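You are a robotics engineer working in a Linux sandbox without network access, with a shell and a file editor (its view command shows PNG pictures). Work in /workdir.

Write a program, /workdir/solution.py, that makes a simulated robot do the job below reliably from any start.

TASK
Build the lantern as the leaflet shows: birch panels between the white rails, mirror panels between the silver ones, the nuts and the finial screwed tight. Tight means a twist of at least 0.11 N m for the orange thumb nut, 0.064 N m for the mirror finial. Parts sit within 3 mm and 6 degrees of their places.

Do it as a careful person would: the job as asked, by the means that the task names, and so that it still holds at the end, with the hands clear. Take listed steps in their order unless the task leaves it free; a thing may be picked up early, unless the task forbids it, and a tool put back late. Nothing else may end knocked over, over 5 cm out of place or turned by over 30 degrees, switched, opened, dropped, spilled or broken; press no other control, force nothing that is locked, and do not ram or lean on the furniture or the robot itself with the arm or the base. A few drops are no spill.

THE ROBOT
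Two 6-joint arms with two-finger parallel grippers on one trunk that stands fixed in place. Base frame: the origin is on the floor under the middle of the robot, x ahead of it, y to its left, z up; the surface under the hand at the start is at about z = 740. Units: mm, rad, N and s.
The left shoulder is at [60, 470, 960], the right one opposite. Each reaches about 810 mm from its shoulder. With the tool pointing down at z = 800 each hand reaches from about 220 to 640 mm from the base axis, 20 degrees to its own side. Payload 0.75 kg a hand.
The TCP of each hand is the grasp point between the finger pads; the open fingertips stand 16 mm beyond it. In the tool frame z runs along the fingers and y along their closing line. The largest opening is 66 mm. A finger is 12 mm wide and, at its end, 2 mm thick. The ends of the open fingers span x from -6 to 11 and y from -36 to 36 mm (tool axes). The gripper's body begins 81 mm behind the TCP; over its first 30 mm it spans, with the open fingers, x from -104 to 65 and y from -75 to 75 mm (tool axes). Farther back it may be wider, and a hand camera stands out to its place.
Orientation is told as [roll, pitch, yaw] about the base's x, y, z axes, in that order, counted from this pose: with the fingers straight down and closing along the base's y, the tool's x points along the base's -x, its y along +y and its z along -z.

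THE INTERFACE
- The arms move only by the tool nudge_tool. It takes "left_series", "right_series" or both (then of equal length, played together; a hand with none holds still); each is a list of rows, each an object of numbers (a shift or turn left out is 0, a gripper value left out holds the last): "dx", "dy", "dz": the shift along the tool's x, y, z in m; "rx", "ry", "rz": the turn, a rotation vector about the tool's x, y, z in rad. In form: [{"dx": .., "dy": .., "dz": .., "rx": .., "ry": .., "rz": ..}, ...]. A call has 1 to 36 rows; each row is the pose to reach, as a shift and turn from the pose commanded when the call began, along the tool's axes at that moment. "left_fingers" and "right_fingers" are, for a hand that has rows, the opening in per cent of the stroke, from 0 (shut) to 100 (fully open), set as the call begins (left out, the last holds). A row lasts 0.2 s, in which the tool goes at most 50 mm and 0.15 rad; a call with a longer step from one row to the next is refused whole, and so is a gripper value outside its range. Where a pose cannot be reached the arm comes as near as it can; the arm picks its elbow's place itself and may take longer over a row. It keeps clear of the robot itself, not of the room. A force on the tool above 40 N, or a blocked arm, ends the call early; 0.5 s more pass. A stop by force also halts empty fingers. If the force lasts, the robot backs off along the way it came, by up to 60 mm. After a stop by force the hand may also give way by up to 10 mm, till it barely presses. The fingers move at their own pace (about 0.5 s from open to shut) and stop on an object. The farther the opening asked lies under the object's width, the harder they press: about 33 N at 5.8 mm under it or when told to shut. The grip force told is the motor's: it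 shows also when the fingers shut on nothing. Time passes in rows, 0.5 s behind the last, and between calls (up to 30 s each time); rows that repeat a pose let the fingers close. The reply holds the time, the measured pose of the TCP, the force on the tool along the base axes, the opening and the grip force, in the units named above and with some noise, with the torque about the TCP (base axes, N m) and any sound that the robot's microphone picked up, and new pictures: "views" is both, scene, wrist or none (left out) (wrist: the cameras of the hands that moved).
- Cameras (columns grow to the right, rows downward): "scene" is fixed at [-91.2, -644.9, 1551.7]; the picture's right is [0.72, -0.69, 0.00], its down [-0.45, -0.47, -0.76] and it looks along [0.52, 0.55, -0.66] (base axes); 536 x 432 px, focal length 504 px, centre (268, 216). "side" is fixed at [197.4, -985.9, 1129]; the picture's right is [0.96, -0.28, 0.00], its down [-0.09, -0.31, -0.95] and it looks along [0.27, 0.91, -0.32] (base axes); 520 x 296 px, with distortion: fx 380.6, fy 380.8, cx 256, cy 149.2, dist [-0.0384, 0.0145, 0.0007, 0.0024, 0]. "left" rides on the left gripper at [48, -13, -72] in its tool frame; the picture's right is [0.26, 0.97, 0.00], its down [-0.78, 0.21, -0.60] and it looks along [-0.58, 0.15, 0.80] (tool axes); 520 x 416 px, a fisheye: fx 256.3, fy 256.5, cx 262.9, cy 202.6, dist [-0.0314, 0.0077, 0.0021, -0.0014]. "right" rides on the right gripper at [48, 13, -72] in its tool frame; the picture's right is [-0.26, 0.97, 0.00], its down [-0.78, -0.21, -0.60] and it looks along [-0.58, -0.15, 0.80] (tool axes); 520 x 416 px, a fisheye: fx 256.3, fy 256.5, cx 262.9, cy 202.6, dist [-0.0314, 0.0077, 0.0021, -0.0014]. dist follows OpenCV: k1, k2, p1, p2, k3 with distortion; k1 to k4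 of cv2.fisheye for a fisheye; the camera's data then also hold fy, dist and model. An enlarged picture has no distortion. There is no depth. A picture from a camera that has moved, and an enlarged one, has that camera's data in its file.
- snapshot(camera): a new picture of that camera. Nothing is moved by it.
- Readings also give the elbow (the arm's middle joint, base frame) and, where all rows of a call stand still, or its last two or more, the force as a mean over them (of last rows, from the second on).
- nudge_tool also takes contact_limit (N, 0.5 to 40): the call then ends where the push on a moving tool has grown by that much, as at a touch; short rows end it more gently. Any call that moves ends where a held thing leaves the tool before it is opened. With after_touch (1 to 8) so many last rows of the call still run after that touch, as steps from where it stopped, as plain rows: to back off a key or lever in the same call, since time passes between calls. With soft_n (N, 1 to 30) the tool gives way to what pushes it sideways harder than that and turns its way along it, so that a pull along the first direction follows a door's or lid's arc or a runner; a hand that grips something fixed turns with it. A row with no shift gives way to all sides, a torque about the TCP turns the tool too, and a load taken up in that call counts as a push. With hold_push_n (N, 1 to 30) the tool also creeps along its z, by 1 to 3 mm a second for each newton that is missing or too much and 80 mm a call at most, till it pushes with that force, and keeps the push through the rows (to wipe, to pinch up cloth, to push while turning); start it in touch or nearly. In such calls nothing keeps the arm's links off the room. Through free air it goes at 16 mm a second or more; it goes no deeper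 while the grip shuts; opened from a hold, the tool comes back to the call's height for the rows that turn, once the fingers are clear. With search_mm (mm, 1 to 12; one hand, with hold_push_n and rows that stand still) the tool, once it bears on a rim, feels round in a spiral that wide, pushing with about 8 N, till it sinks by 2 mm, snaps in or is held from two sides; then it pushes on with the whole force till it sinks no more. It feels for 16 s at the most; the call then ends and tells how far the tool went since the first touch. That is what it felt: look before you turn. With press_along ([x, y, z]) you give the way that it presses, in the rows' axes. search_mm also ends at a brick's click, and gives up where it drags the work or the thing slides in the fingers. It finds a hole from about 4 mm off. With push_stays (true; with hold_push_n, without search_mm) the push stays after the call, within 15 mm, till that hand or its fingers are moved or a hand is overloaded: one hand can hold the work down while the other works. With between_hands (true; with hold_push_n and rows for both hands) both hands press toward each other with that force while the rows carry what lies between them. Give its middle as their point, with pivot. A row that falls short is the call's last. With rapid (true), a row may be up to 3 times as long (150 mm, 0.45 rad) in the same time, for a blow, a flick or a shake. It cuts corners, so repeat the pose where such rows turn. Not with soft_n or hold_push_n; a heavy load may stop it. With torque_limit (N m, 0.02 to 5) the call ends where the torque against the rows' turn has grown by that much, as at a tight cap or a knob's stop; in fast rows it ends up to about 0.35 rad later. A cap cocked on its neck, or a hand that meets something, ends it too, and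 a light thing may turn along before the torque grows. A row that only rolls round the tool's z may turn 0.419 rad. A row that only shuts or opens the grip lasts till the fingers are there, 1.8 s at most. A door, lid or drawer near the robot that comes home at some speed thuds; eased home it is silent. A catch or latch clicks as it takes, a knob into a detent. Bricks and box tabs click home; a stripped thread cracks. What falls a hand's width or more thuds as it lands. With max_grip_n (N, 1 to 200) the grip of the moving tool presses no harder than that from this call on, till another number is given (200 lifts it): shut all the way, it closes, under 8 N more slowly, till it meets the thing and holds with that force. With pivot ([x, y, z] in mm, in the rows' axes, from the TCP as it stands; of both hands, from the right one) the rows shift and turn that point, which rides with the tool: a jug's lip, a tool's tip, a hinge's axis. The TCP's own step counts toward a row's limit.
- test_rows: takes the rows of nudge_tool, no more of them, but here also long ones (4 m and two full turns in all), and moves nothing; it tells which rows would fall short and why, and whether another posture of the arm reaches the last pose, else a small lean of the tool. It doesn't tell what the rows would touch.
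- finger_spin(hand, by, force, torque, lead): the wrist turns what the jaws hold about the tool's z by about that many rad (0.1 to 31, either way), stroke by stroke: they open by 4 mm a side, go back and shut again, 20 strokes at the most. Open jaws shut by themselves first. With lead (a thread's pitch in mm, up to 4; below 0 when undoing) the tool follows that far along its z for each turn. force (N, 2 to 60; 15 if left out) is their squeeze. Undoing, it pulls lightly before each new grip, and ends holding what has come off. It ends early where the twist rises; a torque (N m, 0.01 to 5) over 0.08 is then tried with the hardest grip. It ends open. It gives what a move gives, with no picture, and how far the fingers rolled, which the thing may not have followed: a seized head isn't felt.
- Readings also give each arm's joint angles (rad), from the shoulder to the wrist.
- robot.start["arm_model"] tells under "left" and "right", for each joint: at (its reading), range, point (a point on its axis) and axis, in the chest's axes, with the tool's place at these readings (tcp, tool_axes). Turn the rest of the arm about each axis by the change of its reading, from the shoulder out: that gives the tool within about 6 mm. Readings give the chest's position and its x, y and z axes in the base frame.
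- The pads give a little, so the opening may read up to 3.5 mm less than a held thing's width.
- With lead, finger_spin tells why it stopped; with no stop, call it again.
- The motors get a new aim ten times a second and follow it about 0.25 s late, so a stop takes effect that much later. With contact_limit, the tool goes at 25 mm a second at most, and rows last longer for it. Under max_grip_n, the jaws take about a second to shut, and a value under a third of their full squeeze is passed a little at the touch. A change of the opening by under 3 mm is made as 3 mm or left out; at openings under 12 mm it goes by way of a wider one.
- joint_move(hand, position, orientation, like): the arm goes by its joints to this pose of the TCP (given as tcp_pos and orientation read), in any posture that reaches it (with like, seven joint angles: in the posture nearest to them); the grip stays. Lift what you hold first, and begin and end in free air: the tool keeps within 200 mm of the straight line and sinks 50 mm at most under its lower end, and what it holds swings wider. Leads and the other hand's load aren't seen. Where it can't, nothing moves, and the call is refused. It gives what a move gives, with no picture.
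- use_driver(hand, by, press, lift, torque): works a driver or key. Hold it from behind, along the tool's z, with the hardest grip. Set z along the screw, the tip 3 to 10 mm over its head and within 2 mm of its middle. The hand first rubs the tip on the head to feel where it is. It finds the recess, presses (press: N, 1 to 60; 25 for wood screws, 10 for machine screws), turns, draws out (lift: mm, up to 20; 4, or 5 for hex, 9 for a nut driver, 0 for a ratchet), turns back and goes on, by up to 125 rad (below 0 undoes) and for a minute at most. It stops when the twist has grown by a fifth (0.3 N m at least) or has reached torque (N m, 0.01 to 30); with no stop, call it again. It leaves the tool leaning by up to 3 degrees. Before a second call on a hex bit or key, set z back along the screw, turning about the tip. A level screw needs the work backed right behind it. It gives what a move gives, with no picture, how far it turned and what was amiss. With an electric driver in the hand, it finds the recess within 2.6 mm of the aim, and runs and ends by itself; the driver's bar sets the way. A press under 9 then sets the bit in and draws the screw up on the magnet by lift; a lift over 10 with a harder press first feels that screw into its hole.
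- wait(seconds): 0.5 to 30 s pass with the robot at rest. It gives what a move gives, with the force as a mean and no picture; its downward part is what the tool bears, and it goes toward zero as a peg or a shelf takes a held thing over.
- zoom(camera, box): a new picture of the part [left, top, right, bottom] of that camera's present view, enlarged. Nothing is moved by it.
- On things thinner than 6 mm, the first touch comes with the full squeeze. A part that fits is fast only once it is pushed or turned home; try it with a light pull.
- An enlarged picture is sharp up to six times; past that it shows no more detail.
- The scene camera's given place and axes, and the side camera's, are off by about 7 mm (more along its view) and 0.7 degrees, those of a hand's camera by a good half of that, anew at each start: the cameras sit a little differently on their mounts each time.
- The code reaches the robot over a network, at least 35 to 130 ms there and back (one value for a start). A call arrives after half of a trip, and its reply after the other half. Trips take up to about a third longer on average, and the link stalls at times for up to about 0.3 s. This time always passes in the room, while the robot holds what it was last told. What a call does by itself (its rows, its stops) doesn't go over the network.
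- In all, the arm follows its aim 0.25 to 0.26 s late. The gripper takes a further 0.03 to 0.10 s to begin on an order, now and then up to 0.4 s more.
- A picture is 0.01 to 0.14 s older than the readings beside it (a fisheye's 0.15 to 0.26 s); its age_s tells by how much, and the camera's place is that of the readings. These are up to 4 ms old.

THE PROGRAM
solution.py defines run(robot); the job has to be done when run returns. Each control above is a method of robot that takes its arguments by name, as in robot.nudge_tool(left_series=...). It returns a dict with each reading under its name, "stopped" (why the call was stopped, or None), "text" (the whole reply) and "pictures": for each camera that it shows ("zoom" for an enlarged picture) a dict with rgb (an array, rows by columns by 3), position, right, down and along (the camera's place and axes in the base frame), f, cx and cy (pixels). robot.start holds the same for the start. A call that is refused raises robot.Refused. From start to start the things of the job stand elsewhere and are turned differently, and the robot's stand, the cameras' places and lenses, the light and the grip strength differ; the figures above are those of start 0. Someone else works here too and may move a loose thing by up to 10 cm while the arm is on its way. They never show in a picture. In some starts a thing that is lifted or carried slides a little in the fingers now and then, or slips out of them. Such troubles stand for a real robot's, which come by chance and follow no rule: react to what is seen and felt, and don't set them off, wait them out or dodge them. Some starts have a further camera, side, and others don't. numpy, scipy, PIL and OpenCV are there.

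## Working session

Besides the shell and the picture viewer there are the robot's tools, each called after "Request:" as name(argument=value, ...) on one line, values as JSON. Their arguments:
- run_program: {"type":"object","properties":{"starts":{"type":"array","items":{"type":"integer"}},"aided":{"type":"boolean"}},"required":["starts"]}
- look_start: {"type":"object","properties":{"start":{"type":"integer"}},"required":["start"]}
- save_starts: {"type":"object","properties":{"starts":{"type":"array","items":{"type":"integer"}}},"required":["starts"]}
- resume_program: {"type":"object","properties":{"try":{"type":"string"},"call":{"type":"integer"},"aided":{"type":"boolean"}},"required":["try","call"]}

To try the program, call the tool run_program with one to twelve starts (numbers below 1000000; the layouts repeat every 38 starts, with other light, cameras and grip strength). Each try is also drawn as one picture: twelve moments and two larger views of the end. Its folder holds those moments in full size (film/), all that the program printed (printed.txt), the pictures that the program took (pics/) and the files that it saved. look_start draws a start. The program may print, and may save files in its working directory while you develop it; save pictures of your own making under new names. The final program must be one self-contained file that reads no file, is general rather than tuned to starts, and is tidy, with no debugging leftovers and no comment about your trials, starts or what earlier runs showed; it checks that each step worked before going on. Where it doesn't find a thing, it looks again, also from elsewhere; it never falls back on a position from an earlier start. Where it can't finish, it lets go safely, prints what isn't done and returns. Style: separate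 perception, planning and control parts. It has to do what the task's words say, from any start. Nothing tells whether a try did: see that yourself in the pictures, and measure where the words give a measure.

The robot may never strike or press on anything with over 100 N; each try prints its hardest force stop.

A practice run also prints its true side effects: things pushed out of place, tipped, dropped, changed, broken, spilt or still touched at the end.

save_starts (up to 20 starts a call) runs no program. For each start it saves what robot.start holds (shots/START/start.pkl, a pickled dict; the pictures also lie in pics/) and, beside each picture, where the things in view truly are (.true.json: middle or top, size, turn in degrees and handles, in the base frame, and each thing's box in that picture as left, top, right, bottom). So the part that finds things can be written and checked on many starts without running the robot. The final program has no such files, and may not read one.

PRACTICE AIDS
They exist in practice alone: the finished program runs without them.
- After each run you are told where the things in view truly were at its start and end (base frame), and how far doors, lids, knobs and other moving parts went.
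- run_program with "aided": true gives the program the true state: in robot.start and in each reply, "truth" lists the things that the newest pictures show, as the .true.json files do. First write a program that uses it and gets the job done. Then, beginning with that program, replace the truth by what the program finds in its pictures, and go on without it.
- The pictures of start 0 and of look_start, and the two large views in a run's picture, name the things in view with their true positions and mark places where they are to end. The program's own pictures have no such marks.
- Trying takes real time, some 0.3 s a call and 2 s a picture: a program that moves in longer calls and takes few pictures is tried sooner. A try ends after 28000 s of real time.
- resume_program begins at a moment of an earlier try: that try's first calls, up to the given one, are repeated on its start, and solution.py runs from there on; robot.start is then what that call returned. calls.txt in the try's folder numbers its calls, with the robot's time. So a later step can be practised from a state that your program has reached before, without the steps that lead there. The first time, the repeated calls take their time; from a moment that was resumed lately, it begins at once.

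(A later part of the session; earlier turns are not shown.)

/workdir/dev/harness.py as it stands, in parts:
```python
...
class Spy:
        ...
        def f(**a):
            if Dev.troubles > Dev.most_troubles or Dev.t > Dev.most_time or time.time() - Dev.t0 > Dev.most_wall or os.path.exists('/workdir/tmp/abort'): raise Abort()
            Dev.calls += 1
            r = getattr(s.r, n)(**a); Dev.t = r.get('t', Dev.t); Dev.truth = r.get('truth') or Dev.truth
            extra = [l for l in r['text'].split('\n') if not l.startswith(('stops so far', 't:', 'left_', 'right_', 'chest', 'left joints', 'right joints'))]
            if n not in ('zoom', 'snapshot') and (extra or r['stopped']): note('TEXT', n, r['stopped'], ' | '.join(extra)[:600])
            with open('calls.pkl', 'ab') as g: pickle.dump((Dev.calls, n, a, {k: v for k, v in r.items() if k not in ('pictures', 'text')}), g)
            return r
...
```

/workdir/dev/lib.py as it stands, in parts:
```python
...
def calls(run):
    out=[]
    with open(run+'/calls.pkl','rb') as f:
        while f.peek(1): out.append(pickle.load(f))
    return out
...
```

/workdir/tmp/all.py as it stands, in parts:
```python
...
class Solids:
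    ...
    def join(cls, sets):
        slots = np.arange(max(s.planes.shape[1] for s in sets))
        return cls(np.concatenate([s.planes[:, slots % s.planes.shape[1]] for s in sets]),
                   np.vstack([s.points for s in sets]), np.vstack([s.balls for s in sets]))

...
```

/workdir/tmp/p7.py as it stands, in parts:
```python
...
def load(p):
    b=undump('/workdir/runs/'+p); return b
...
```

```bash
cd /workdir; cat src/d_kit.py; ls runs | tail -5; cat dev/mock.py | head -120
```

```text
# ======================================================================
# Models: the kit
#
# A part's axes have their origin in the middle of its underside. The base's
# are the world's: side k faces k * 60 degrees, and rod k stands 30 degrees
# further on. The even rods are the long, threaded ones.
# ======================================================================

SCALE = 1.008
PLATE_RADIUS, PLATE_TOP = 83. * SCALE, 14.
RAILS = np.array([(49.59, 53.37), (58.52, 62.32)]) * SCALE
SLOT = RAILS.mean()
RAIL_HALF, RAIL_TOP = 20.97 * SCALE, 14 + 11.5 * SCALE
RING, RING_TOP = np.array([21.98, 25.9]) * SCALE, 14 + 8.73 * SCALE
ROD_CIRCLE, ROD_RADIUS = 64.61 * SCALE, 3.
ROD_TOPS = (14 + 111.2 * SCALE, 14 + 50.46 * SCALE) * 3
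RODS = corners(6, ROD_CIRCLE, 0., 30 * DEG)


class Model:
    """A thing's shape: convex bodies, lasting edges, and upright cylinders whose outlines show."""

    def __init__(self, hulls, edges, cylinders=()):
        self.solids = Solids.of(hulls) if hulls else None
        self.skin = np.vstack([surface(h) for h in hulls]) if hulls else None
        self.lasting, self.cylinders = np.vstack(edges), cylinders

    def edges(self, eye):
        return np.vstack([self.lasting] + [flanks(eye, **cylinder) for cylinder in self.cylinders])


class Assembly:
    """Things at their poses, as one model."""

    def __init__(self, things):
        self.things, self.solids = things, Solids.join([thing.solids for thing in things])

    def edges(self, eye):
        return np.vstack([moved(thing.kind.edges(apply(inverse(thing.pose), eye)), thing.pose)
                          for thing in self.things])


def rail_hulls(side):
    return [apply(turn_z(side * 60 * DEG), box(rail, (-RAIL_HALF, RAIL_HALF), (PLATE_TOP, RAIL_TOP)))
            for rail in RAILS]


def rod_outline(rod, low=PLATE_TOP + 12, high=None):
    return dict(radius=ROD_RADIUS, low=low, high=high or ROD_TOPS[rod] - 2, centre=RODS[rod, :2], step=6.)


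def base_model(rods):
    hulls = [prism(6, PLATE_RADIUS, 0, PLATE_TOP, 30 * DEG), prism(12, RING[1], PLATE_TOP, RING_TOP)]
    edges = [circle(-RING[0], RING_TOP, 1, 36), circle(RING[1], RING_TOP, 1, 36),
             polygon(corners(6, PLATE_RADIUS, PLATE_TOP, 30 * DEG), step=6.)]
    for side in range(6):
        hulls += rail_hulls(side)
        for near, far in RAILS:
            top = np.array([(near, -RAIL_HALF), (far, -RAIL_HALF), (far, RAIL_HALF), (near, RAIL_HALF)])
            edges.append(moved(polygon(np.c_[top, [RAIL_TOP] * 4], 1, 5.), turn_z(side * 60 * DEG)))
        if rods:
            hulls.append(prism(6, ROD_RADIUS, PLATE_TOP, ROD_TOPS[side]) + RODS[side])
    return Model(hulls, edges, [rod_outline(rod) for rod in range(6) if rods])


BASE, BARE_BASE = base_model(rods=True), base_model(rods=False)

Grasp = namedtuple("Grasp", "tool width cost")
# A thread: its pitch, the degrees from where it catches to its seat, the twist that it needs, the grip for that.
Thread = namedtuple("Thread", "pitch turn twist grip")


class Kind(Model):
    """A kind of part: its shape, the turns about its axis that leave it alike, and how to hold it.

    Its first edges, and the others at their height, are its outline as it stands. A part that may
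    topple has the `length` of its body. Unless it is alike at both ends, it has a `top_mark`:
    points where it looks lighter in red than at the same points of the other end.
    """

    def __init__(self, name, shape, folds, grasps, length=None, top_mark=None, thread=None):
        super().__init__(*shape)
        self.name, self.folds, self.length, self.top_mark, self.thread = name, folds, length, top_mark, thread
        self.grasps = sorted(grasps, key=lambda grasp: grasp.cost)
        self.height, self.radius = self.skin[:, 2].max(), np.hypot(*self.skin[:, :2].T).max()
        self.turns = [turn_z(2 * np.pi * k / (folds or 24)) for k in range(folds or 24)]
        self.middle, self.span = np.array([0, 0, self.height / 2]), np.hypot(self.radius, self.height / 2)
        self.outline = self.lasting[self.lasting[:, 2] == self.lasting[0, 2]]
        self.lying_turns = [np.eye(4), turn_z(np.pi)] if length else self.turns
        if length:
            self.end_for_end = shift(z=length) @ turn_y(np.pi)
            if top_mark is None:
                self.lying_turns += [self.end_for_end @ turn for turn in self.lying_turns]

    def resting(self, turn):
        """The pose in which the part, turned some way, has its middle over the origin and touches z = 0."""
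        return shift(*-apply(turn, self.middle)[:2], -apply(turn, self.solids.points)[:, 2].min()) @ turn


def grasps_at(point, width, azimuths=(0,), tilts=range(0, 71, 10), floor=1.5, cost=0.):
    """Grasps with the pads at a point, or as much higher as keeps the fingertips over a floor."""
    for azimuth, tilt, roll in itertools.product(azimuths, tilts, (0, 180)):
        tool = shift(*point) @ lean(azimuth * DEG, tilt * DEG, roll * DEG) @ shift(*-PAD)
        lift = max(0., floor - apply(tool, FINGER.points)[:, 2].min())
        yield Grasp(shift(z=lift) @ tool, width, cost + min(5., abs(tilt - 15) / 30 + (tilt / 55) ** 4) + roll / 150)


def lying_grasps(z, width, depth, tilts=(85, 100, 115), cost=0.):
    """Grasps for a part that lies on its side, with the fingertips `depth` beyond its axis."""
    for grasp in grasps_at((0, 0, z), width, tilts=tilts, floor=-np.inf, cost=cost):
        yield grasp._replace(tool=shift(x=depth - apply(grasp.tool, FINGER.points)[:, 0].max()) @ grasp.tool)


def rectangle(x, y, z):
    return np.array([(-x, -y, z), (x, -y, z), (x, y, z), (-x, y, z)], float)


def uprights(points, low, high, step):
    return [line((x, y, low), (x, y, high), (x, y, 0), 0, step) for x, y, _ in points]


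def candle_kind():
    radius, top = 22., 52.4
    shape = ([prism(24, radius, 0, top), prism(6, 5.5, top, 74)],
             [circle(radius, top, 0, 36), circle(radius, 0, 0, 36)], [dict(radius=radius, low=2, high=top - 2)])
    grasps = [grasp for z, cost in ((28, 0.), (35, 0.3), (41, 1.3), (45, 2.5))
              for grasp in grasps_at((0, 0, z), 2 * radius, cost=cost)]
    grasps += lying_grasps(26, 2 * radius, 12.)
    return Kind("candle", shape, 0, grasps, top, box((0,), (-1, 0, 1), (61, 64, 67)))


def post_kind():
    radius, top = 8., 94.5
    shape = ([prism(16, radius, 0, top)], [circle(radius, top, 1), circle(-3.2, top, 1, 16), circle(radius, 0)],
             [dict(radius=radius, low=2, high=top - 2)])
    grasps = [*grasps_at((0, 0, 70), 2 * radius), *grasps_at((0, 0, 82), 2 * radius, cost=0.8),
              *lying_grasps(45, 2 * radius, 6.5), *lying_grasps(20, 2 * radius, 6.5, cost=0.5)]
    return Kind("post", shape, 0, grasps, top)


def panel_kind(name, top_mark=None):
    """A panel is held by its faces, the nearer its corner the less gladly; lying flat, by its edges."""
    thick, half, top = 2.45, 22.9, 93.
    edges = [polygon(rectangle(thick, half, top), 1), polygon(rectangle(thick, half, 0))]
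    edges += uprights(rectangle(thick, half, 0), 0, top, 4.)
    spots = ((0, 75, 0., range(0, 41, 10)), (0, 82, 0.6, range(0, 51, 10)), (12, 82, 1.2, range(0, 51, 10)),
             (0, 89, 2., range(40, 66, 5)), (12, 89, 2.5, range(40, 66, 5)),
             (0, 92, 4., (60, 65, 70)), (-6, 92, 4., (60, 65, 70)), (-11, 93, 4.5, (55, 60, 65)),
             (-15, 94, 5.5, (55, 60, 65)))
    grasps = [grasp for way in (1, -1) for along, z, cost, tilts in spots
              for grasp in grasps_at((0, way * along, z), 2 * thick, (90 * way,), tilts, cost=cost)]
    for z, cost in ((62, 0.), (76, 0.7), (46, 0.7), (25, 1.2)):
        grasps += lying_grasps(z, 2 * half, thick + 1.5, (55, 65, 75, 90, 110), cost)
    shape = [box((-thick, thick), (-half, half), (0, top))], edges
    return Kind(name, shape, 2, grasps, top, top_mark)


def frame_kind():
    top = 8.2
    outer, inner = corners(6, 83.2, 0, 30 * DEG), corners(6, 43.9, 0, 30 * DEG)
    hulls = [np.vstack([ring[[k - 1, k]] + [0, 0, z] for ring in (outer, inner) for z in (0, top)]) for k in range(6)]
    edges = [polygon(ring + [0, 0, z], step=5., hole=ring is inner) for ring in (outer, inner) for z in (top, 0)]
    edges += [moved(circle(-3.8, top, 0, 12), shift(*rod)) for rod in RODS[::2]]
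    grasps = [grasp for side in (0, 60) for grasp in
              grasps_at(apply(turn_z(side * DEG), (55, 0, 0)), 34., (side + 90, side - 90), range(0, 51, 10), 1.2)]
    return Kind("frame", (hulls, edges), 3, grasps)


def roof_kind():
    eaves, ridge = corners(6, 52.1, 8.5, 30 * DEG), corners(6, 13.9, 28.6, 30 * DEG)
    knob, knob_top = 11.8, 39.8
    hulls = [np.vstack([eaves, eaves - [0, 0, 3], ridge]), prism(6, 43., 0, 5.5, 30 * DEG),
             prism(16, knob, 28.6, knob_top), prism(6, 3., knob_top, 48.5)]
    edges = [polygon(eaves, step=5.), circle(knob, knob_top)]
    edges += [line(low, high, np.cross((0, 0, 1), low), 0, 5.) for low, high in zip(eaves, ridge)]
    return Kind("roof", (hulls, edges, [dict(radius=knob, low=30, high=39)]), 6,
                grasps_at((0, 0, 0), 2 * knob, (0, 15, 30, 45), floor=30.))


def nut_kind():
    radius, top = 10.75, 14.5
    shape = ([np.vstack([prism(24, radius, 0, top), corners(12, 4.5, 20.5)])],
             [circle(radius, top, 0, 36), circle(radius, 0, 0, 36)],
             [dict(radius=radius, low=1, high=top - 1, step=2.)])
    grasps = grasps_at((0, 0, 0), 21., tilts=(0, 10, 20, 30, 35, 40, 45, 50, 60, 70), floor=2.)
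    grasps = [*grasps, *lying_grasps(7, 21., 8.)]
    return Kind("nut", shape, 0, grasps, top, box((0,), (-2, 0, 2), (18, 19)), Thread(1., 2130, 0.11, FULL_GRIP))


def finial_kind():
    half, top = 12.2, 23.
    edges = [polygon(rectangle(half, half, top), step=2.), polygon(rectangle(12, 12, 0), step=6.)]
    edges += uprights(rectangle(12, 12, 0), 0, top, 3.)
    shape = [box((-half, half), (-half, half), (0, top))], edges
    return Kind("finial", shape, 4, grasps_at((0, 0, 9), 24., floor=3.), thread=Thread(0.8, 2130, 0.064, 8.))


CANDLE, POST, FRAME, ROOF, NUT, FINIAL = (make() for make in
                                          (candle_kind, post_kind, frame_kind, roof_kind, nut_kind, finial_kind))
BIRCH, MIRROR = panel_kind("birch panel", box((-1, 1), range(-20, 21, 5), (91,))), panel_kind("mirror panel")
PANELS = (BIRCH, MIRROR)
HOLDER_TOP = 10.5
HOLDER = Model([box((-10, 10), (-23, 23), (0, HOLDER_TOP))], [polygon(rectangle(10, 23, HOLDER_TOP))])
PEG = Model([prism(8, 4.5, 0, 21)], [circle(4.5, 21)])
# What keeps a part upright on the mat, and stays there.
STANDS = {POST: PEG, BIRCH: HOLDER, MIRROR: HOLDER}
KIT = {CANDLE: 1, POST: 6, BIRCH: 3, MIRROR: 3, FRAME: 1, NUT: 3, ROOF: 1, FINIAL: 1}

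FLOOR = 15.8
POST_TOP = FLOOR + 94.8
FRAME_TOP = POST_TOP + 8.5
ROOF_FOOT = FRAME_TOP - 5.5
KNOB_TOP, STUD_TOP = ROOF_FOOT + 39.8, ROOF_FOOT + 48.5

# A place for a part: its pose there, the turns that do as well, and the way out as steps aside (along
# the part's x) and up. If something takes the part in, `mouth` is the height of the part's underside
# where the two first meet. `skews` are the angles by which a hand may stand askew there, and `slacks`
# the poses, each with a cost, from which the part slides home by itself. `on` is the kind of part that
# carries the place, if that isn't the base, and `cost` what it costs to leave a part there for a while.
Place = namedtuple("Place", "kind pose turns way mouth skews slacks on cost",
                   defaults=[None, (0.,), [(np.eye(4), 0.)], None, 2.])
SLOT_SLACKS = [(shift(z=rise) @ turn_z(yaw * DEG) @ turn_y(-inward * DEG), rise / 3 + inward + 1.5 * abs(yaw))
               for rise, inward, yaw in ((0, 0, 0), (3, 0, 0), (6, 0, 0), (5, 1.5, 0), (6, 3, 0), (7, 4, 0),
                                         (7, 4, 1), (7, 4, -1), (7, 5, 0))]
SLOT_WAY = [(0, RAIL_TOP - FLOOR + 10), (15, RAIL_TOP - FLOOR + 10), (15, POST_TOP - FLOOR + 16)]


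def seat(kind, pose, mouth, over=24., on=None):
    return Place(kind, pose, kind.turns, [(0, mouth - pose[2, 3] + over)], mouth, on=on)


def slot(kind, side):
    """A panel comes down beside the two posts and then goes in between them."""
    pose = turn_z(side * 60 * DEG) @ shift(SLOT, 0, FLOOR)
    return Place(kind, pose, kind.turns, SLOT_WAY, RAIL_TOP, slacks=SLOT_SLACKS)


# The frame rests on the rods' tips where it is turned a little from its seat.
PERCHES = [seat(FRAME, shift(z=ROD_TOPS[0]) @ turn_z(yaw * DEG), ROD_TOPS[0], over=40.) for yaw in (8, -8)]


def leaflet(white_sides):
    """The leaflet's steps in their order, each a list of places."""
    return [[seat(CANDLE, shift(z=FLOOR), RING_TOP, over=55.)],
            [seat(POST, shift(*RODS[rod, :2], FLOOR), ROD_TOPS[rod]) for rod in range(6)],
            [slot(BIRCH, side) for side in range(6) if side in white_sides],
            [slot(MIRROR, side) for side in range(6) if side not in white_sides],
            [seat(FRAME, shift(z=POST_TOP), ROD_TOPS[0])],
            [seat(NUT, shift(*RODS[rod, :2], FRAME_TOP), ROD_TOPS[rod]) for rod in (0, 2, 4)],
            [seat(ROOF, shift(z=ROOF_FOOT), FRAME_TOP, over=32., on=FRAME)],
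            [seat(FINIAL, shift(z=KNOB_TOP), STUD_TOP, on=ROOF)]]
023_start24
023_start25
023_start26
023_start27
023_start392
# kinematic dry run of the job code: no pictures, a floor for the held part
exec(open('/workdir/dev/lib.py').read())
class M: n=0; floor=None; b=None
def setq(link,side,q):
    t=forward(side,q); r=t@TOOL_DOWN; link.reply=dict(link.reply)
    link.reply[side+'_tcp_pos']=t[:3,3]; link.reply[side+'_orientation']=[np.arctan2(r[2,1],r[2,2]),-np.arcsin(r[2,0]),np.arctan2(r[1,0],r[0,0])]; link.reply[side+'_joint angles']=np.insert(q,2,0)
def _nudge(self,twists,opening=None,**o):
    M.n+=1; Dev.calls+=1; arm=M.b.arms[self.side]; q=self.goal.copy()
    if M.floor is not None and arm.load:
        for _ in range(3):
            z=(arm.calibration.tool(self.side,q)@arm.load.in_hand)[2,3]
            if z<M.floor or M.stuck: q[1]-=(M.floor-z)/550
    setq(self.link,self.side,q)
    if opening is not None: self.link.reply[self.side+'_gripper_width']=opening if opening>0 else M.width
    self.link.reply['stopped']=None
    return self.link.reply
Drive._nudge=_nudge
Drive.restart=lambda self,q:(self._rest_at(q),setq(self.link,self.side,q),setattr(self,'sure',True))
Lookout.check_on=lambda *a:None
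def cl(self,arm,ref): arm.load=arm.load._replace(in_hand=slid(ref,arm.load.in_hand))
Lookout.check_load=cl
Lookout.check_place=lambda self,t,m=0:t.pose
oe=Handler.engage
def engage(self,arm,place,put):
    M.floor=place.mouth-1 if put.sweep else (place.mouth if M.fail else None); M.stuck=False
    try: return oe(self,arm,place,put)
    finally: M.floor=None; M.fail=False
Handler.engage=engage
os_=Screw.start
def st(self): os_(self); M.stuck=True
Screw.start=st
Screw.tighten_round=Screw.tighten_square=lambda s:True
ot=Handler.take
def take(self,move): M.width=move.take.grasp.width; return ot(self,move)
Handler.take=take
def note(*a):
    if a[0] in('PLAN','PECK','PULL','TROUBLE'): print(Dev.calls,' '.join('%.2f' % x if isinstance(x, (float, np.floating)) else str(x) for x in a))
def checkpoint(*a): pass
M.b=b=undump(sys.argv[1]); M.fail=True
b.build(); b.withdraw(); print('done',Dev.calls)
```

```bash
cd /workdir; cp -r src src_v6_bak 2>/dev/null; grep -n "def fit_seen" -A32 src/g_finding.py; grep -n "def look_alikes" -A16 src/*.py; grep -n "SWEEP_STEP\|CATCH_STEPS" src/*.py; cat dev/e16.py; cat dev/harness.py
```

```text
357:def fit_seen(kind, guess, view):
358-    """Fits a resting part as one camera sees it: the camera's own error goes into the part's pose."""
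359-    exact = copy.copy(view)
360-    exact.cov = spread(0.05, 0.02)
361-
362-    def fit_near(pose, may_be_flat):
363-        cov = resting_cov(kind, pose, 3., may_be_flat and rests_flat(kind, pose))
364-        return fit(kind, pose, cov + carry(inverse(pose) @ view.pose, view.cov), [exact])
365-
366-    result = fit_near(guess, True)
367-    if result.match < 0.7:
368-        guesses = [shift(*aside) @ guess for aside in corners(6, 6., 0.)] + look_alikes(kind, guess)
369-        result = better(result, best_fit(fit_near(pose, not may_overhang(kind)) for pose in guesses))
370-    return result._replace(pose=right_way_round(kind, result.pose, [view])) if kind is NUT else result
371-
372-
373-def look_alikes(kind, pose):
374-    """Other poses that a part may have at the same spot: from afar, a nut looks the same standing and lying."""
375-    if kind is not NUT:
376-        return []
377-    spot = shift(*apply(pose, (0, 0, kind.length / 2))[:2], apply(pose, kind.skin)[:, 2].min())
378-    turns = [np.eye(4)] + [turn_z(yaw * DEG) @ turn_y(np.pi / 2) for yaw in range(0, 180, 20)]
379-    return [flattened(kind, spot @ kind.resting(turn) @ shift(z=kind.middle[2] - kind.length / 2)) for turn in turns]
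380-
381-
382-def slid(reference, in_hand):
383-    """The pose in the hand nearest to a given one that a part can slide to between the pads from a reference."""
384-    pads = shift(*PAD)
385-    twist = to_twist(inverse(pads) @ in_hand @ inverse(reference) @ pads)
386-    return pads @ from_twist(twist * [1, 0, 1, 0, 1, 0]) @ inverse(pads) @ reference
387-
388-
389-def fit_held(kind, tool, in_hand, views):
src/g_finding.py:373:def look_alikes(kind, pose):
src/g_finding.py-374-    """Other poses that a part may have at the same spot: from afar, a nut looks the same standing and lying."""
src/g_finding.py-375-    if kind is not NUT:
src/g_finding.py-376-        return []
src/g_finding.py-377-    spot = shift(*apply(pose, (0, 0, kind.length / 2))[:2], apply(pose, kind.skin)[:, 2].min())
src/g_finding.py-378-    turns = [np.eye(4)] + [turn_z(yaw * DEG) @ turn_y(np.pi / 2) for yaw in range(0, 180, 20)]
src/g_finding.py-379-    return [flattened(kind, spot @ kind.resting(turn) @ shift(z=kind.middle[2] - kind.length / 2)) for turn in turns]
src/g_finding.py-380-
src/g_finding.py-381-
src/g_finding.py-382-def slid(reference, in_hand):
src/g_finding.py-383-    """The pose in the hand nearest to a given one that a part can slide to between the pads from a reference."""
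src/g_finding.py-384-    pads = shift(*PAD)
src/g_finding.py-385-    twist = to_twist(inverse(pads) @ in_hand @ inverse(reference) @ pads)
src/g_finding.py-386-    return pads @ from_twist(twist * [1, 0, 1, 0, 1, 0]) @ inverse(pads) @ reference
src/g_finding.py-387-
src/g_finding.py-388-
src/g_finding.py-389-def fit_held(kind, tool, in_hand, views):
src/i_grasps.py:17:SWEEP_STEP, LEAST_STEPS, CATCH_STEPS = 10 * DEG, 4, 6
src/i_grasps.py:56:    kind, count = place.kind, round(2 * np.pi / SWEEP_STEP)
src/i_grasps.py:58:    poses = [place.pose @ turn_z(-step * SWEEP_STEP) for step in range(count)]
src/i_grasps.py:71:            cost, lead = min((strain(postures[(first + lead) % count]) + 0.3 * max(0, CATCH_STEPS - steps + lead), lead)
src/i_grasps.py:73:            pose, sweep = poses[(first + lead) % count], steps * SWEEP_STEP
src/i_grasps.py:74:            yield Stance(cost + 3 / sweep, room.side, grasp, pose, pose @ grasp.tool, opening, sweep, lead * SWEEP_STEP)
src/l_arm.py:201:        by = min(round(CATCH_STEPS * SWEEP_STEP / DEG), self.sweep - self.angle)
# full runs with forced drops. 380..759: frame, nut, roof; 760..1139: + panels; 1140..: + candle, posts
MODE = max(START, 0) // 380
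if MODE:
    Dev.most_time = 2700; Dev.most_troubles = 30; Dev.most_wall = 2.5 * 3600
    RND = np.random.default_rng(START); old_travel = Arm.travel
    LEFT = Counter({FRAME: 2, NUT: 2, ROOF: 1})
    if MODE >= 2: LEFT.update({BIRCH: 1, MIRROR: 1})
    if MODE >= 3: LEFT.update({CANDLE: 1, POST: 2})
    def travel(self, q, opening=None, **options):
        kind = self.load and self.load.thing.kind
        if kind and LEFT[kind] > 0 and (KIT[kind] == 1 or RND.random() < (0.6 if KIT[kind] == 3 else 0.4)):
            route = self.room().route(self.drive.goal, q, self.drive.opening, self.load)
            if route is not None:
                P = self.drive.timed(route, 220., 0.68); n = 1 + int(RND.uniform(0.15, 0.95) * (len(P) - 1)); LEFT[kind] -= 1
                self.drive.send(P[:n]); note('DROPPED', kind.name, self.held[:3, 3], n, len(P))
                self.drive.work_fingers(self.load.grasp.width + 12); self._check(self.drive.work_fingers(0.))
        return old_travel(self, q, opening, **options)
    Arm.travel = travel
    def build(self):
        while self.todo:
            if self.todo[0].on and not self.world.placed(self.todo[0].on) or self.todo[0].kind is NUT and not self.world.placed(FRAME): return
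            if self.todo[0].kind is FINIAL: return
            seat = self.located(self.todo[0])
            try: self.persist(lambda: self.advance(seat), 6, seat)
            except Hopeless as e:
                note('HOPELESS', e)
                if any(a.load for a in self.arms.values()) or self.missing(): return
                for t in self.world.loose(seat.kind):
                    if not upright(t.pose): t.placed = True
            self.todo.pop(0)
    Builder.build = build
def main(robot):
    b = resumed(robot)
    if b is None: return real_run(robot)
    b.build(); b.withdraw()


# ---------------- development harness ----------------
import os, pickle, time, traceback, io, sys, json
cv2.setNumThreads(1)
np.set_printoptions(precision=2, suppress=True, linewidth=200)
START = int(os.getcwd().rsplit('start', 1)[1]) if 'start' in os.getcwd() else -1
class Dev:
    troubles = 0; most_troubles = 14; most_time = 3200; most_wall = 3.4 * 3600; calls = 0; t = 0.; truth = None; t0 = time.time()
def note(*a):
    Dev.troubles += a[0] == 'TROUBLE'
    with open('log.txt', 'a') as f:
        f.write('%4d %6.1f ' % (Dev.calls, Dev.t) + ' '.join('%.2f' % x if isinstance(x, (float, np.floating)) else str(x) for x in a) + '\n')
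class Pick(pickle.Pickler):
    def persistent_id(s, o):
        if isinstance(o, Spy): return '@robot'
        if isinstance(o, (type, Model)) or callable(o):
            for k, v in globals().items():
                if v is o and (not isinstance(o, type) or o.__module__ == __name__): return k
class Unpick(pickle.Unpickler):
    def persistent_load(s, k): return Dev.robot if k == '@robot' else globals()[k]
def dump(name, obj):
    with open(name, 'wb') as f: Pick(f).dump(obj)
def undump(name):
    with open(name, 'rb') as f: return Unpick(f).load()
def keep(tag, **k):
    with open('keep.pkl', 'ab') as f: Pick(f).dump(dict(k, tag=tag, call=Dev.calls))
def kept(run):
    out = []
    with open(run + '/keep.pkl', 'rb') as f:
        while f.peek(1): out.append(Unpick(f).load())
    return out
def _slim(self):
    d = dict(self.__dict__); d['rgb'] = cv2.imencode('.png', np.rint(self.rgb).clip(0, 255).astype(np.uint8), [cv2.IMWRITE_PNG_COMPRESSION, 1])[1]; return d
def _fat(self, d):
    self.__dict__.update(d); self.rgb = cv2.imdecode(d['rgb'], 1).astype(np.float32)
View.__getstate__, View.__setstate__ = _slim, _fat
View.__copy__ = lambda self: (v := object.__new__(View), v.__dict__.update(self.__dict__))[0]
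class Spy:
    def __init__(s, robot):
        s.r = robot; s.start = robot.start; s.Refused = robot.Refused; Dev.robot = s; Dev.truth = robot.start.get('truth')
    def __getattr__(s, n):
        def f(**a):
            if Dev.troubles > Dev.most_troubles or Dev.t > Dev.most_time or time.time() - Dev.t0 > Dev.most_wall or os.path.exists('/workdir/tmp/abort'): raise Abort()
            Dev.calls += 1
            r = getattr(s.r, n)(**a); Dev.t = r.get('t', Dev.t); Dev.truth = r.get('truth') or Dev.truth
            extra = [l for l in r['text'].split('\n') if not l.startswith(('stops so far', 't:', 'left_', 'right_', 'chest', 'left joints', 'right joints'))]
            if n not in ('zoom', 'snapshot') and (extra or r['stopped']): note('TEXT', n, r['stopped'], ' | '.join(extra)[:600])
            with open('calls.pkl', 'ab') as g: pickle.dump((Dev.calls, n, a, {k: v for k, v in r.items() if k not in ('pictures', 'text')}), g)
            return r
        return f
Dev.robot = None
def checkpoint(obj, name=''):
    dump('cp%04d.pkl' % Dev.calls, obj); note('CHECKPOINT', name, 'cpu', time.process_time(), 'wall', time.time() - Dev.t0)
def resumed(robot):
    if robot.start['t'] < 0.5: return None
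    path = open('/workdir/tmp/resume.txt').read().strip()
    Dev.calls = int(path[-8:-4]); obj = undump(path); note('RESUMED', path)
    return obj
def truth(bench, name):
    return [(apply(bench.calibration.root, t['centre']), t) for t in Dev.truth if name in t['name']]
real_run = run
class Abort(BaseException): pass
def run(robot):
    robot = Spy(robot)
    try: main(robot)
    except (Exception, Abort):
        note(traceback.format_exc()); print(traceback.format_exc()[-400:])
    import resource; note('END cpu', time.process_time(), 'wall', time.time() - Dev.t0, 'rss', resource.getrusage(0).ru_maxrss // 1000)
def twist6(arm): return -float((arm.calibration.root[:3, :3] @ arm.link.reply[arm.side + '_wrist_torque']) @ -arm.tool[:3, 2])
def tw(p): return to_twist(p) / [1, 1, 1, DEG, DEG, DEG]
```

```bash
cd /workdir; grep -n "joint_move" runs/023_start21/calls.txt | head -20; sed -n 1,6p runs/023_start21/calls.txt | cut -c1-200; ls runs/023_start21 | head -50; cat dev/strip.py
```

```text
1:1 1.2 s joint_move
2:2 2.9 s joint_move
581:581 906.2 s joint_move
676:676 1101.5 s joint_move
747:747 1289.3 s joint_move
1 1.2 s joint_move
2 2.9 s joint_move
3 5.5 s nudge_tool
4 5.6 s snapshot
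5 8.0 s nudge_tool
6 8.0 s snapshot
calls.pkl
calls.txt
cp0000.pkl
cp0063.pkl
cp0091.pkl
cp0117.pkl
cp0148.pkl
cp0178.pkl
cp0204.pkl
cp0232.pkl
cp0264.pkl
cp0292.pkl
cp0315.pkl
cp0347.pkl
cp0377.pkl
cp0404.pkl
cp0435.pkl
cp0462.pkl
cp0486.pkl
cp0566.pkl
cp0595.pkl
cp0666.pkl
cp0745.pkl
cp0769.pkl
cp0791.pkl
film
film.png
keep.pkl
log.txt
pics
printed.txt
solution.py
"""src -> clean single file (no dev lines)."""
import glob,re,ast,sys
src=''.join(open(f).read() for f in sorted(glob.glob('/workdir/src/[a-z]_*.py')))
out=[l for l in src.split('\n') if not re.match(r'\s*(note|keep|checkpoint)\(',l)]
text='\n'.join(out); tree=ast.parse(text)
open(sys.argv[1] if len(sys.argv)>1 else '/workdir/tmp/clean.py','w').write(text)
names=[n.id for n in ast.walk(tree) if isinstance(n,ast.Name) and isinstance(n.ctx,ast.Load)]+[n.attr for n in ast.walk(tree) if isinstance(n,ast.Attribute) and isinstance(n.ctx,ast.Load)]
defs=[n.name for n in ast.walk(tree) if isinstance(n,(ast.FunctionDef,ast.ClassDef))]+[n.id for n in ast.walk(tree) if isinstance(n,ast.Name) and isinstance(n.ctx,ast.Store)]+[n.attr for n in ast.walk(tree) if isinstance(n,ast.Attribute) and isinstance(n.ctx,ast.Store)]
print('unused',sorted({d for d in defs if d not in names}-{'run','__init__','_'}))
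import builtins
args=[a.arg for n in ast.walk(tree) if isinstance(n,ast.arguments) for a in n.args+n.kwonlyargs+[x for x in(n.vararg,n.kwarg) if x]]
imps=[a.asname or a.name for n in ast.walk(tree) if isinstance(n,(ast.Import,ast.ImportFrom)) for a in n.names]
exc=[n.name for n in ast.walk(tree) if isinstance(n,ast.ExceptHandler)]
print('undefined',sorted({n.id for n in ast.walk(tree) if isinstance(n,ast.Name) and isinstance(n.ctx,ast.Load)}-set(defs+args+imps+exc+dir(builtins))))
print('unused imports',[i for i in imps if i not in names])
for fn in [n for n in ast.walk(tree) if isinstance(n,ast.FunctionDef)]:
    used={n.id for n in ast.walk(fn) if isinstance(n,ast.Name) and isinstance(n.ctx,ast.Load)}
    st={n.id for n in ast.walk(fn) if isinstance(n,ast.Name) and isinstance(n.ctx,ast.Store)}|{a.arg for a in fn.args.args}|{n.name for n in ast.walk(fn) if isinstance(n,ast.ExceptHandler) and n.name}
    if st-used-{'_','self','cls'}: print('  local unused',fn.name,st-used-{'_','self','cls'})
print(len(out),'lines; long:'); [print('  ',len(l),l.strip()[:70]) for l in out if len(l)>120]
```

```bash
cd /workdir; cat > tmp/jm.py <<'E'
import pickle,glob,numpy as np
np.set_printoptions(precision=1,suppress=True)
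for run in sorted(glob.glob('runs/023_*')):
    L=[]
    with open(run+'/calls.pkl','rb') as f:
        while f.peek(1): L.append(pickle.load(f))
    prev=None; out=[]
    for n,name,a,r in L:
        if name=='joint_move' and n>2:
            s=a['hand']; out.append('%d:%s dt%.1f w%.0f'%(n,np.array(r[s+'_tcp_pos'])-prev[s+'_tcp_pos'],r['t']-prev['t'],r[s+'_gripper_width']))
        if 'left_tcp_pos' in r: prev=r
    print(run[9:],' '.join(out))
E
python3 tmp/jm.py; cat dev/e11.py | head -40; sed -n 1,75p src/i_grasps.py
```

```text
start20 601:[-6.3  3.1 -1. ] dt0.8 w66 941:[ -7.8  -6.3 -18.8] dt0.8 w66
start207 649:[-2.  -0.5 -0.4] dt0.8 w66 733:[-3.1 -4.7  0.4] dt0.8 w66 812:[-2.7 -0.4 -1.4] dt0.7 w66 814:[ -2.1   5.1 -12.3] dt0.8 w66
start208 298:[ -2.3   2.5 -21.5] dt0.8 w4 534:[ 0.6 -0.1  8.9] dt0.8 w4 784:[-1.8 -1.9 -5.9] dt0.9 w66 979:[0.7 1.  2.7] dt0.8 w66
start21 581:[-0.2  4.2 -3.7] dt0.8 w66 676:[ 1.1  1.9 -6. ] dt0.8 w66 747:[-0.9 -2.  -2.6] dt0.8 w66
start22 607:[-2.1  0.5 -2. ] dt0.8 w66 716:[ 1.5  2.8 -5.8] dt0.9 w66 785:[-1.4 -3.  -3.3] dt0.8 w66
start23 631:[-3.6 -1.1  0.4] dt0.9 w66 759:[ 1.   3.1 -5.8] dt0.9 w66 822:[-1.1 -4.1 -4.1] dt0.9 w66
start233 794:[-2.  -1.2 -0.9] dt0.8 w66 901:[ 4.5  5.8 -5.8] dt0.8 w66 970:[-1.2 -2.5 -5. ] dt0.8 w66
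start24 617:[-5.6 -1.5 -1.1] dt0.8 w66 744:[ 1.8  1.4 -6. ] dt0.8 w66 806:[-3.6 -7.1 -9.2] dt0.8 w66
start25 78:[-0.3  0.2  1.5] dt0.8 w65 672:[ 1.3  3.  -4.5] dt0.8 w66 791:[ 1.3  1.2 -4.6] dt0.9 w66 862:[-1.5 -2.8 -2.7] dt0.8 w66
start26 626:[ 0.6  2.8 -4.2] dt1.0 w66 742:[ 2.   1.5 -6.3] dt0.8 w66 800:[-2.7 -3.8 -9.3] dt0.9 w66
start27 612:[ 1.9  2.3 -6.6] dt0.8 w66 726:[ 0.8  1.9 -5. ] dt0.8 w66 807:[-1.7 -2.  -4.3] dt0.8 w66
start392 637:[-3.7 -1.2  0. ] dt0.8 w66
def tr(b, name='nut'):
    return [(p.round(1), t['yaw'], t['tilt']) for p, t in truth(b, name)]
def F(b, arm):
    r = b.link.reply; s = arm.side; T = b.calibration.root[:3, :3] @ r[s + '_wrist_torque']
    return 'Fz %.1f Tz %.2f T6 %.3f w %.1f grip %.1f' % (r[s + '_force'][2], T[2], T @ arm.tool[:3, 2], r[s + '_gripper_width'], r[s + '_finger_force'])
def stroke_range(room, centre, tool):
    ok = [room.readings(shift(*centre) @ turn_z(a * DEG) @ tool) for a in range(-180, 540, 5)]
    best, start = (0, 0), None
    for k, q in enumerate(ok + [None]):
        good = q is not None and q[2] > .55 and abs(q[5]) < 2.75 and q[4] > .45
        if start is not None and (not good or np.abs(q - ok[k - 1]).max() > .5):
            if k - 1 - start > best[1] - best[0]: best = (start, k - 1)
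            start = None
        if good and start is None: start = k
    return (-180 + 5 * best[0]) * DEG, (-180 + 5 * best[1]) * DEG
def main(robot):
    b = resumed(robot)
    if b is None: b = Builder(robot); b.prepare(); checkpoint(b, 'ready')
    V = START // 38; tilt = (0, 0, 30, 50)[V]
    seats = [s for s in b.todo if s.kind is NUT]
    thing = min(b.world.loose(NUT), key=lambda t: np.linalg.norm(apply(inverse(b.calibration.root), t.pose[:3, 3])[:2] - [315, -255]))
    seat = min(seats, key=lambda s: s.pose[:3, 3] @ b.world.from_robot(1, 0, 0)) if V < 2 else max(seats, key=lambda s: s.pose[:3, 3] @ b.world.from_robot(1, 0, 0))
    room = b.world.room('right'); rod = seat.pose[:2, 3]; top = seat.mouth
    grasp = [g for g in NUT.grasps if round(np.arccos(min(1, -g.tool[2, 2])) / DEG) == tilt][0]
    lo, hi = stroke_range(room, (*rod, top + 8), grasp.tool); note('range', lo / DEG, hi / DEG)
    take = stance(room, pickup(NUT, thing.pose), grasp, PLAY_TO_TAKE)
    arm = b.take(Move(0, thing, take, seat, None))
    if V == 0: hi = (lo + hi) / 2
    at = lambda a, z: shift(*rod, z) @ turn_z(a)
    tools = [arm.holding(at(a, top + z)) for a, z in ((hi, 22), (hi, 0), (lo, 0), ((lo + hi) / 2, 0))]
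    b.watch(arm, seat, tools[:1] + tools[2:] + tools[1:2]); b.go(arm, arm.readings(tools[0]), tools, rest=1); b.check_load(arm)
    def seat_it(a):
        arm.glide(arm.holding(at(a, top + 8)), speed=80., rest=1); b.check_aim(arm); tip = arm.load.in_hand[:3, 3]
        arm.aim(tip, np.r_[rod, top], 7, 0.4); arm.dip(tip, top - 5)
        note('PECK', arm.held[:3, 3] - [*rod, top], tr(b), F(b, arm))
    def path(a, c, z, in_hand): return [arm.readings(at(x, z) @ inverse(in_hand)) for x in np.linspace(a, c, 2 + int(abs(a - c) / .1))]
    def look(tag):
        v = arm.other.close_view(apply(at(0, top), prism(6, 25, -15, 30))).among(b.world.solids())
        r = fit(NUT, at(0, S.z), spread((1, 1, 1.5), (.5, .5, .01)), [v]); keep('look', views=[v], kind=NUT, pose=r.pose, guess=at(0, S.z))
        if r.match > .5: S.z = r.pose[2, 3]


# ======================================================================
# Planning: which hand takes a part, and how
# ======================================================================

# How a hand stands at a place: the part's pose and the tool's, and the open fingers' width. On a
# thread the hand can turn through a `sweep`, and stands by the angle `lead` into that.
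Stance = namedtuple("Stance", "cost side grasp pose tool opening sweep lead", defaults=[0., 0.])
Move = namedtuple("Move", "cost thing take place put")
# By how much the open fingers are wider than the part, and the least gap that they leave to anything.
Leeway = namedtuple("Leeway", "play gap")

TO_TAKE, TO_TAKE_WEDGED = Leeway(18., 2.), Leeway(8., -3.)
TO_LEAVE, TO_LEAVE_AS_HELD = Leeway(10., 0.8), Leeway(10., -1.)
EASY_COST, HARD_COST, WORST_COST = 3.2, 16., 36.
SWEEP_STEP, LEAST_STEPS, CATCH_STEPS = 10 * DEG, 4, 6


def along(pose, aside, up):
    """The shift that takes a part from its place to a point of the way out."""
    return shift(*aside * pose[:3, 0] + [0, 0, up])


def strain(q):
    """How awkward a posture is: stretched out, twisted, or with the wrist nearly straight."""
    beyond = np.maximum(0, [q[1] - 1.13, q[1] - 1.205, 0.95 - q[2], 0.68 - q[2], 0.6 - q[4], abs(q[3]), abs(q[5])])
    return beyond @ [20, 100, 3, 7, 4, 0.4, 0.15]


def least_gap(room, tools, opening, enough):
    """The least gap round the hand along straight lines through some poses."""
    least = np.inf
    for start, end in zip(tools, tools[1:]):
        done, length = 0., gap(start, end)[0]
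        while least >= enough and done < length:
            here = room.clearance(blend(start, end, done / length), opening, low=True)
            least, done = min(least, here), done + max(5., 1.5 * here)
    return least


def plain_stances(room, place, grasp, opening):
    """The stances at a place that the arm can reach."""
    for turn, skew, (slack, cost) in itertools.product(place.turns, place.skews, place.slacks):
        pose = place.pose @ slack @ turn
        tool = pose @ grasp.tool @ shift(*PAD) @ turn_x(skew) @ shift(*-PAD)
        low = room.readings(tool)
        high = None if low is None else room.readings(along(pose, *place.way[-1]) @ tool)
        if high is not None and np.abs(high - low).max() < 1.:
            cost += max(strain(low), strain(high)) + 12 * abs(skew) + room.aversion(tool)
            yield Stance(cost, room.side, grasp, pose, tool, opening)


def sweeping_stances(room, place, grasp):
    """The stances on a thread from which the hand can turn clockwise through a free sweep."""
    kind, count = place.kind, round(2 * np.pi / SWEEP_STEP)
    opening = 2 * kind.radius + TO_LEAVE.play + 2
    poses = [place.pose @ turn_z(-step * SWEEP_STEP) for step in range(count)]
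    postures = []
    for tool in (pose @ grasp.tool for pose in poses):
        q, high = room.readings(tool), room.readings(shift(z=place.way[-1][1]) @ tool)
        good = q is not None and high is not None and q[1] < 1.18 and q[2] > 0.55 and q[4] > 0.35 and abs(q[5]) < 2.75
        postures.append(q if good and room.clearance(shift(z=2) @ tool, opening, low=True) > 2.5 else None)
    joined = [a is not None and b is not None and np.abs(a - b).max() < 0.5
              for a, b in zip(postures, postures[1:] + postures[:1])]
    period = round(count / kind.folds) if kind.folds else 1
    for first in (step for step in range(count) if joined[step] and not joined[step - 1]):
        steps = (joined * 2).index(False, first) - first
        first, steps = first + steps % period // 2, steps - steps % period
        if steps >= LEAST_STEPS:
            cost, lead = min((strain(postures[(first + lead) % count]) + 0.3 * max(0, CATCH_STEPS - steps + lead), lead)
                             for lead in range(steps - LEAST_STEPS + 1))
            pose, sweep = poses[(first + lead) % count], steps * SWEEP_STEP
            yield Stance(cost + 3 / sweep, room.side, grasp, pose, pose @ grasp.tool, opening, sweep, lead * SWEEP_STEP)
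```

```bash
cd /workdir; cat > tmp/off.py <<'E'
import glob,numpy as np,re
allo=[]
for run in sorted(glob.glob('runs/023_*'))+sorted(glob.glob('runs/021_*')):
    out=[]
    for l in open(run+'/log.txt'):
        w=l.split()
        if len(w)>6 and w[2]=='travel':
            if w[6]=='True':
                allo.append(float(w[5]))
                if float(w[5])>22: out.append('%s:%s%.0f'%(w[0],w[3][0],float(w[5])))
    print(run[5:],' '.join(out))
print(len(allo),np.percentile(allo,[50,75,90,95,99,99.9]))
E
python3 tmp/off.py; grep -h "TEXT" runs/023_*/log.txt | cut -c12-150 | sed 's/[0-9.-]\+/N/g' | sort | uniq -c | sort -rn | head
```

```text
023_start20 
023_start207 52:r29 62:r24 210:r22 813:l43
023_start208 107:l25 242:l27 297:l97 352:r26 560:r30 768:r27 783:r67
023_start21 58:r36
023_start22 7:r37 461:l22
023_start23 58:r26 447:r28
023_start233 52:r32 396:l28 506:r25
023_start24 9:r25 39:l26 537:l27 627:l33
023_start25 47:l27 49:l24
023_start26 
023_start27 58:r38
023_start392 39:l23 47:l32 288:l25 682:r37 710:l24 750:r34 806:r24 808:r23
021_start1147 347:r27 559:l22 636:r45 694:l24 702:l25 933:l36
021_start1150 49:l29 519:l31 586:l55 601:l26 914:l34 1147:r39 1155:r29 1164:l34 1177:r26 1183:r30 1209:r23 1213:r35 1234:r24 1236:r43
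021_start117 
021_start129 571:l32
021_start132 379:r26 479:r23 825:r28
021_start152 664:r25
021_start156 241:r26 843:l23
021_start168 62:r24 101:l23 173:l29 212:l31 323:l25
021_start169 
021_start171 47:l44 300:r22
021_start392 47:l30 293:l31
021_start52 45:l23 474:l30 544:r22 610:l29
2705 [ 6.91     9.91    14.42    18.79    29.616   48.00368]
     15  TEXT nudge_tool stopped in row N (right hand): the torque grew by the amount asked; the commanded pose is now the measured one stopped in 
     11  TEXT nudge_tool stopped in row N (left hand): the torque grew by the amount asked; the commanded pose is now the measured one stopped in r
      4  TEXT nudge_tool None heard: thud
      3  TEXT nudge_tool stopped in row N (right hand): the torque grew by the amount asked; the commanded pose is now the measured one stopped in
      1  TEXT nudge_tool stopped in row N (right hand): the held thing left the tool; the commanded pose is now the measured one stopped in row N (
      1  TEXT nudge_tool stopped in row N (right hand): the held thing left the tool; the commanded pose is now the measured one heard: thud | stop
      1  TEXT nudge_tool stopped in row N (left hand): the torque grew by the amount asked; the commanded pose is now the measured one stopped in 
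      1  TEXT nudge_tool stopped in row N (left hand): the force on the tool passed its limit at N N (the readings are from after the stop); the c
```

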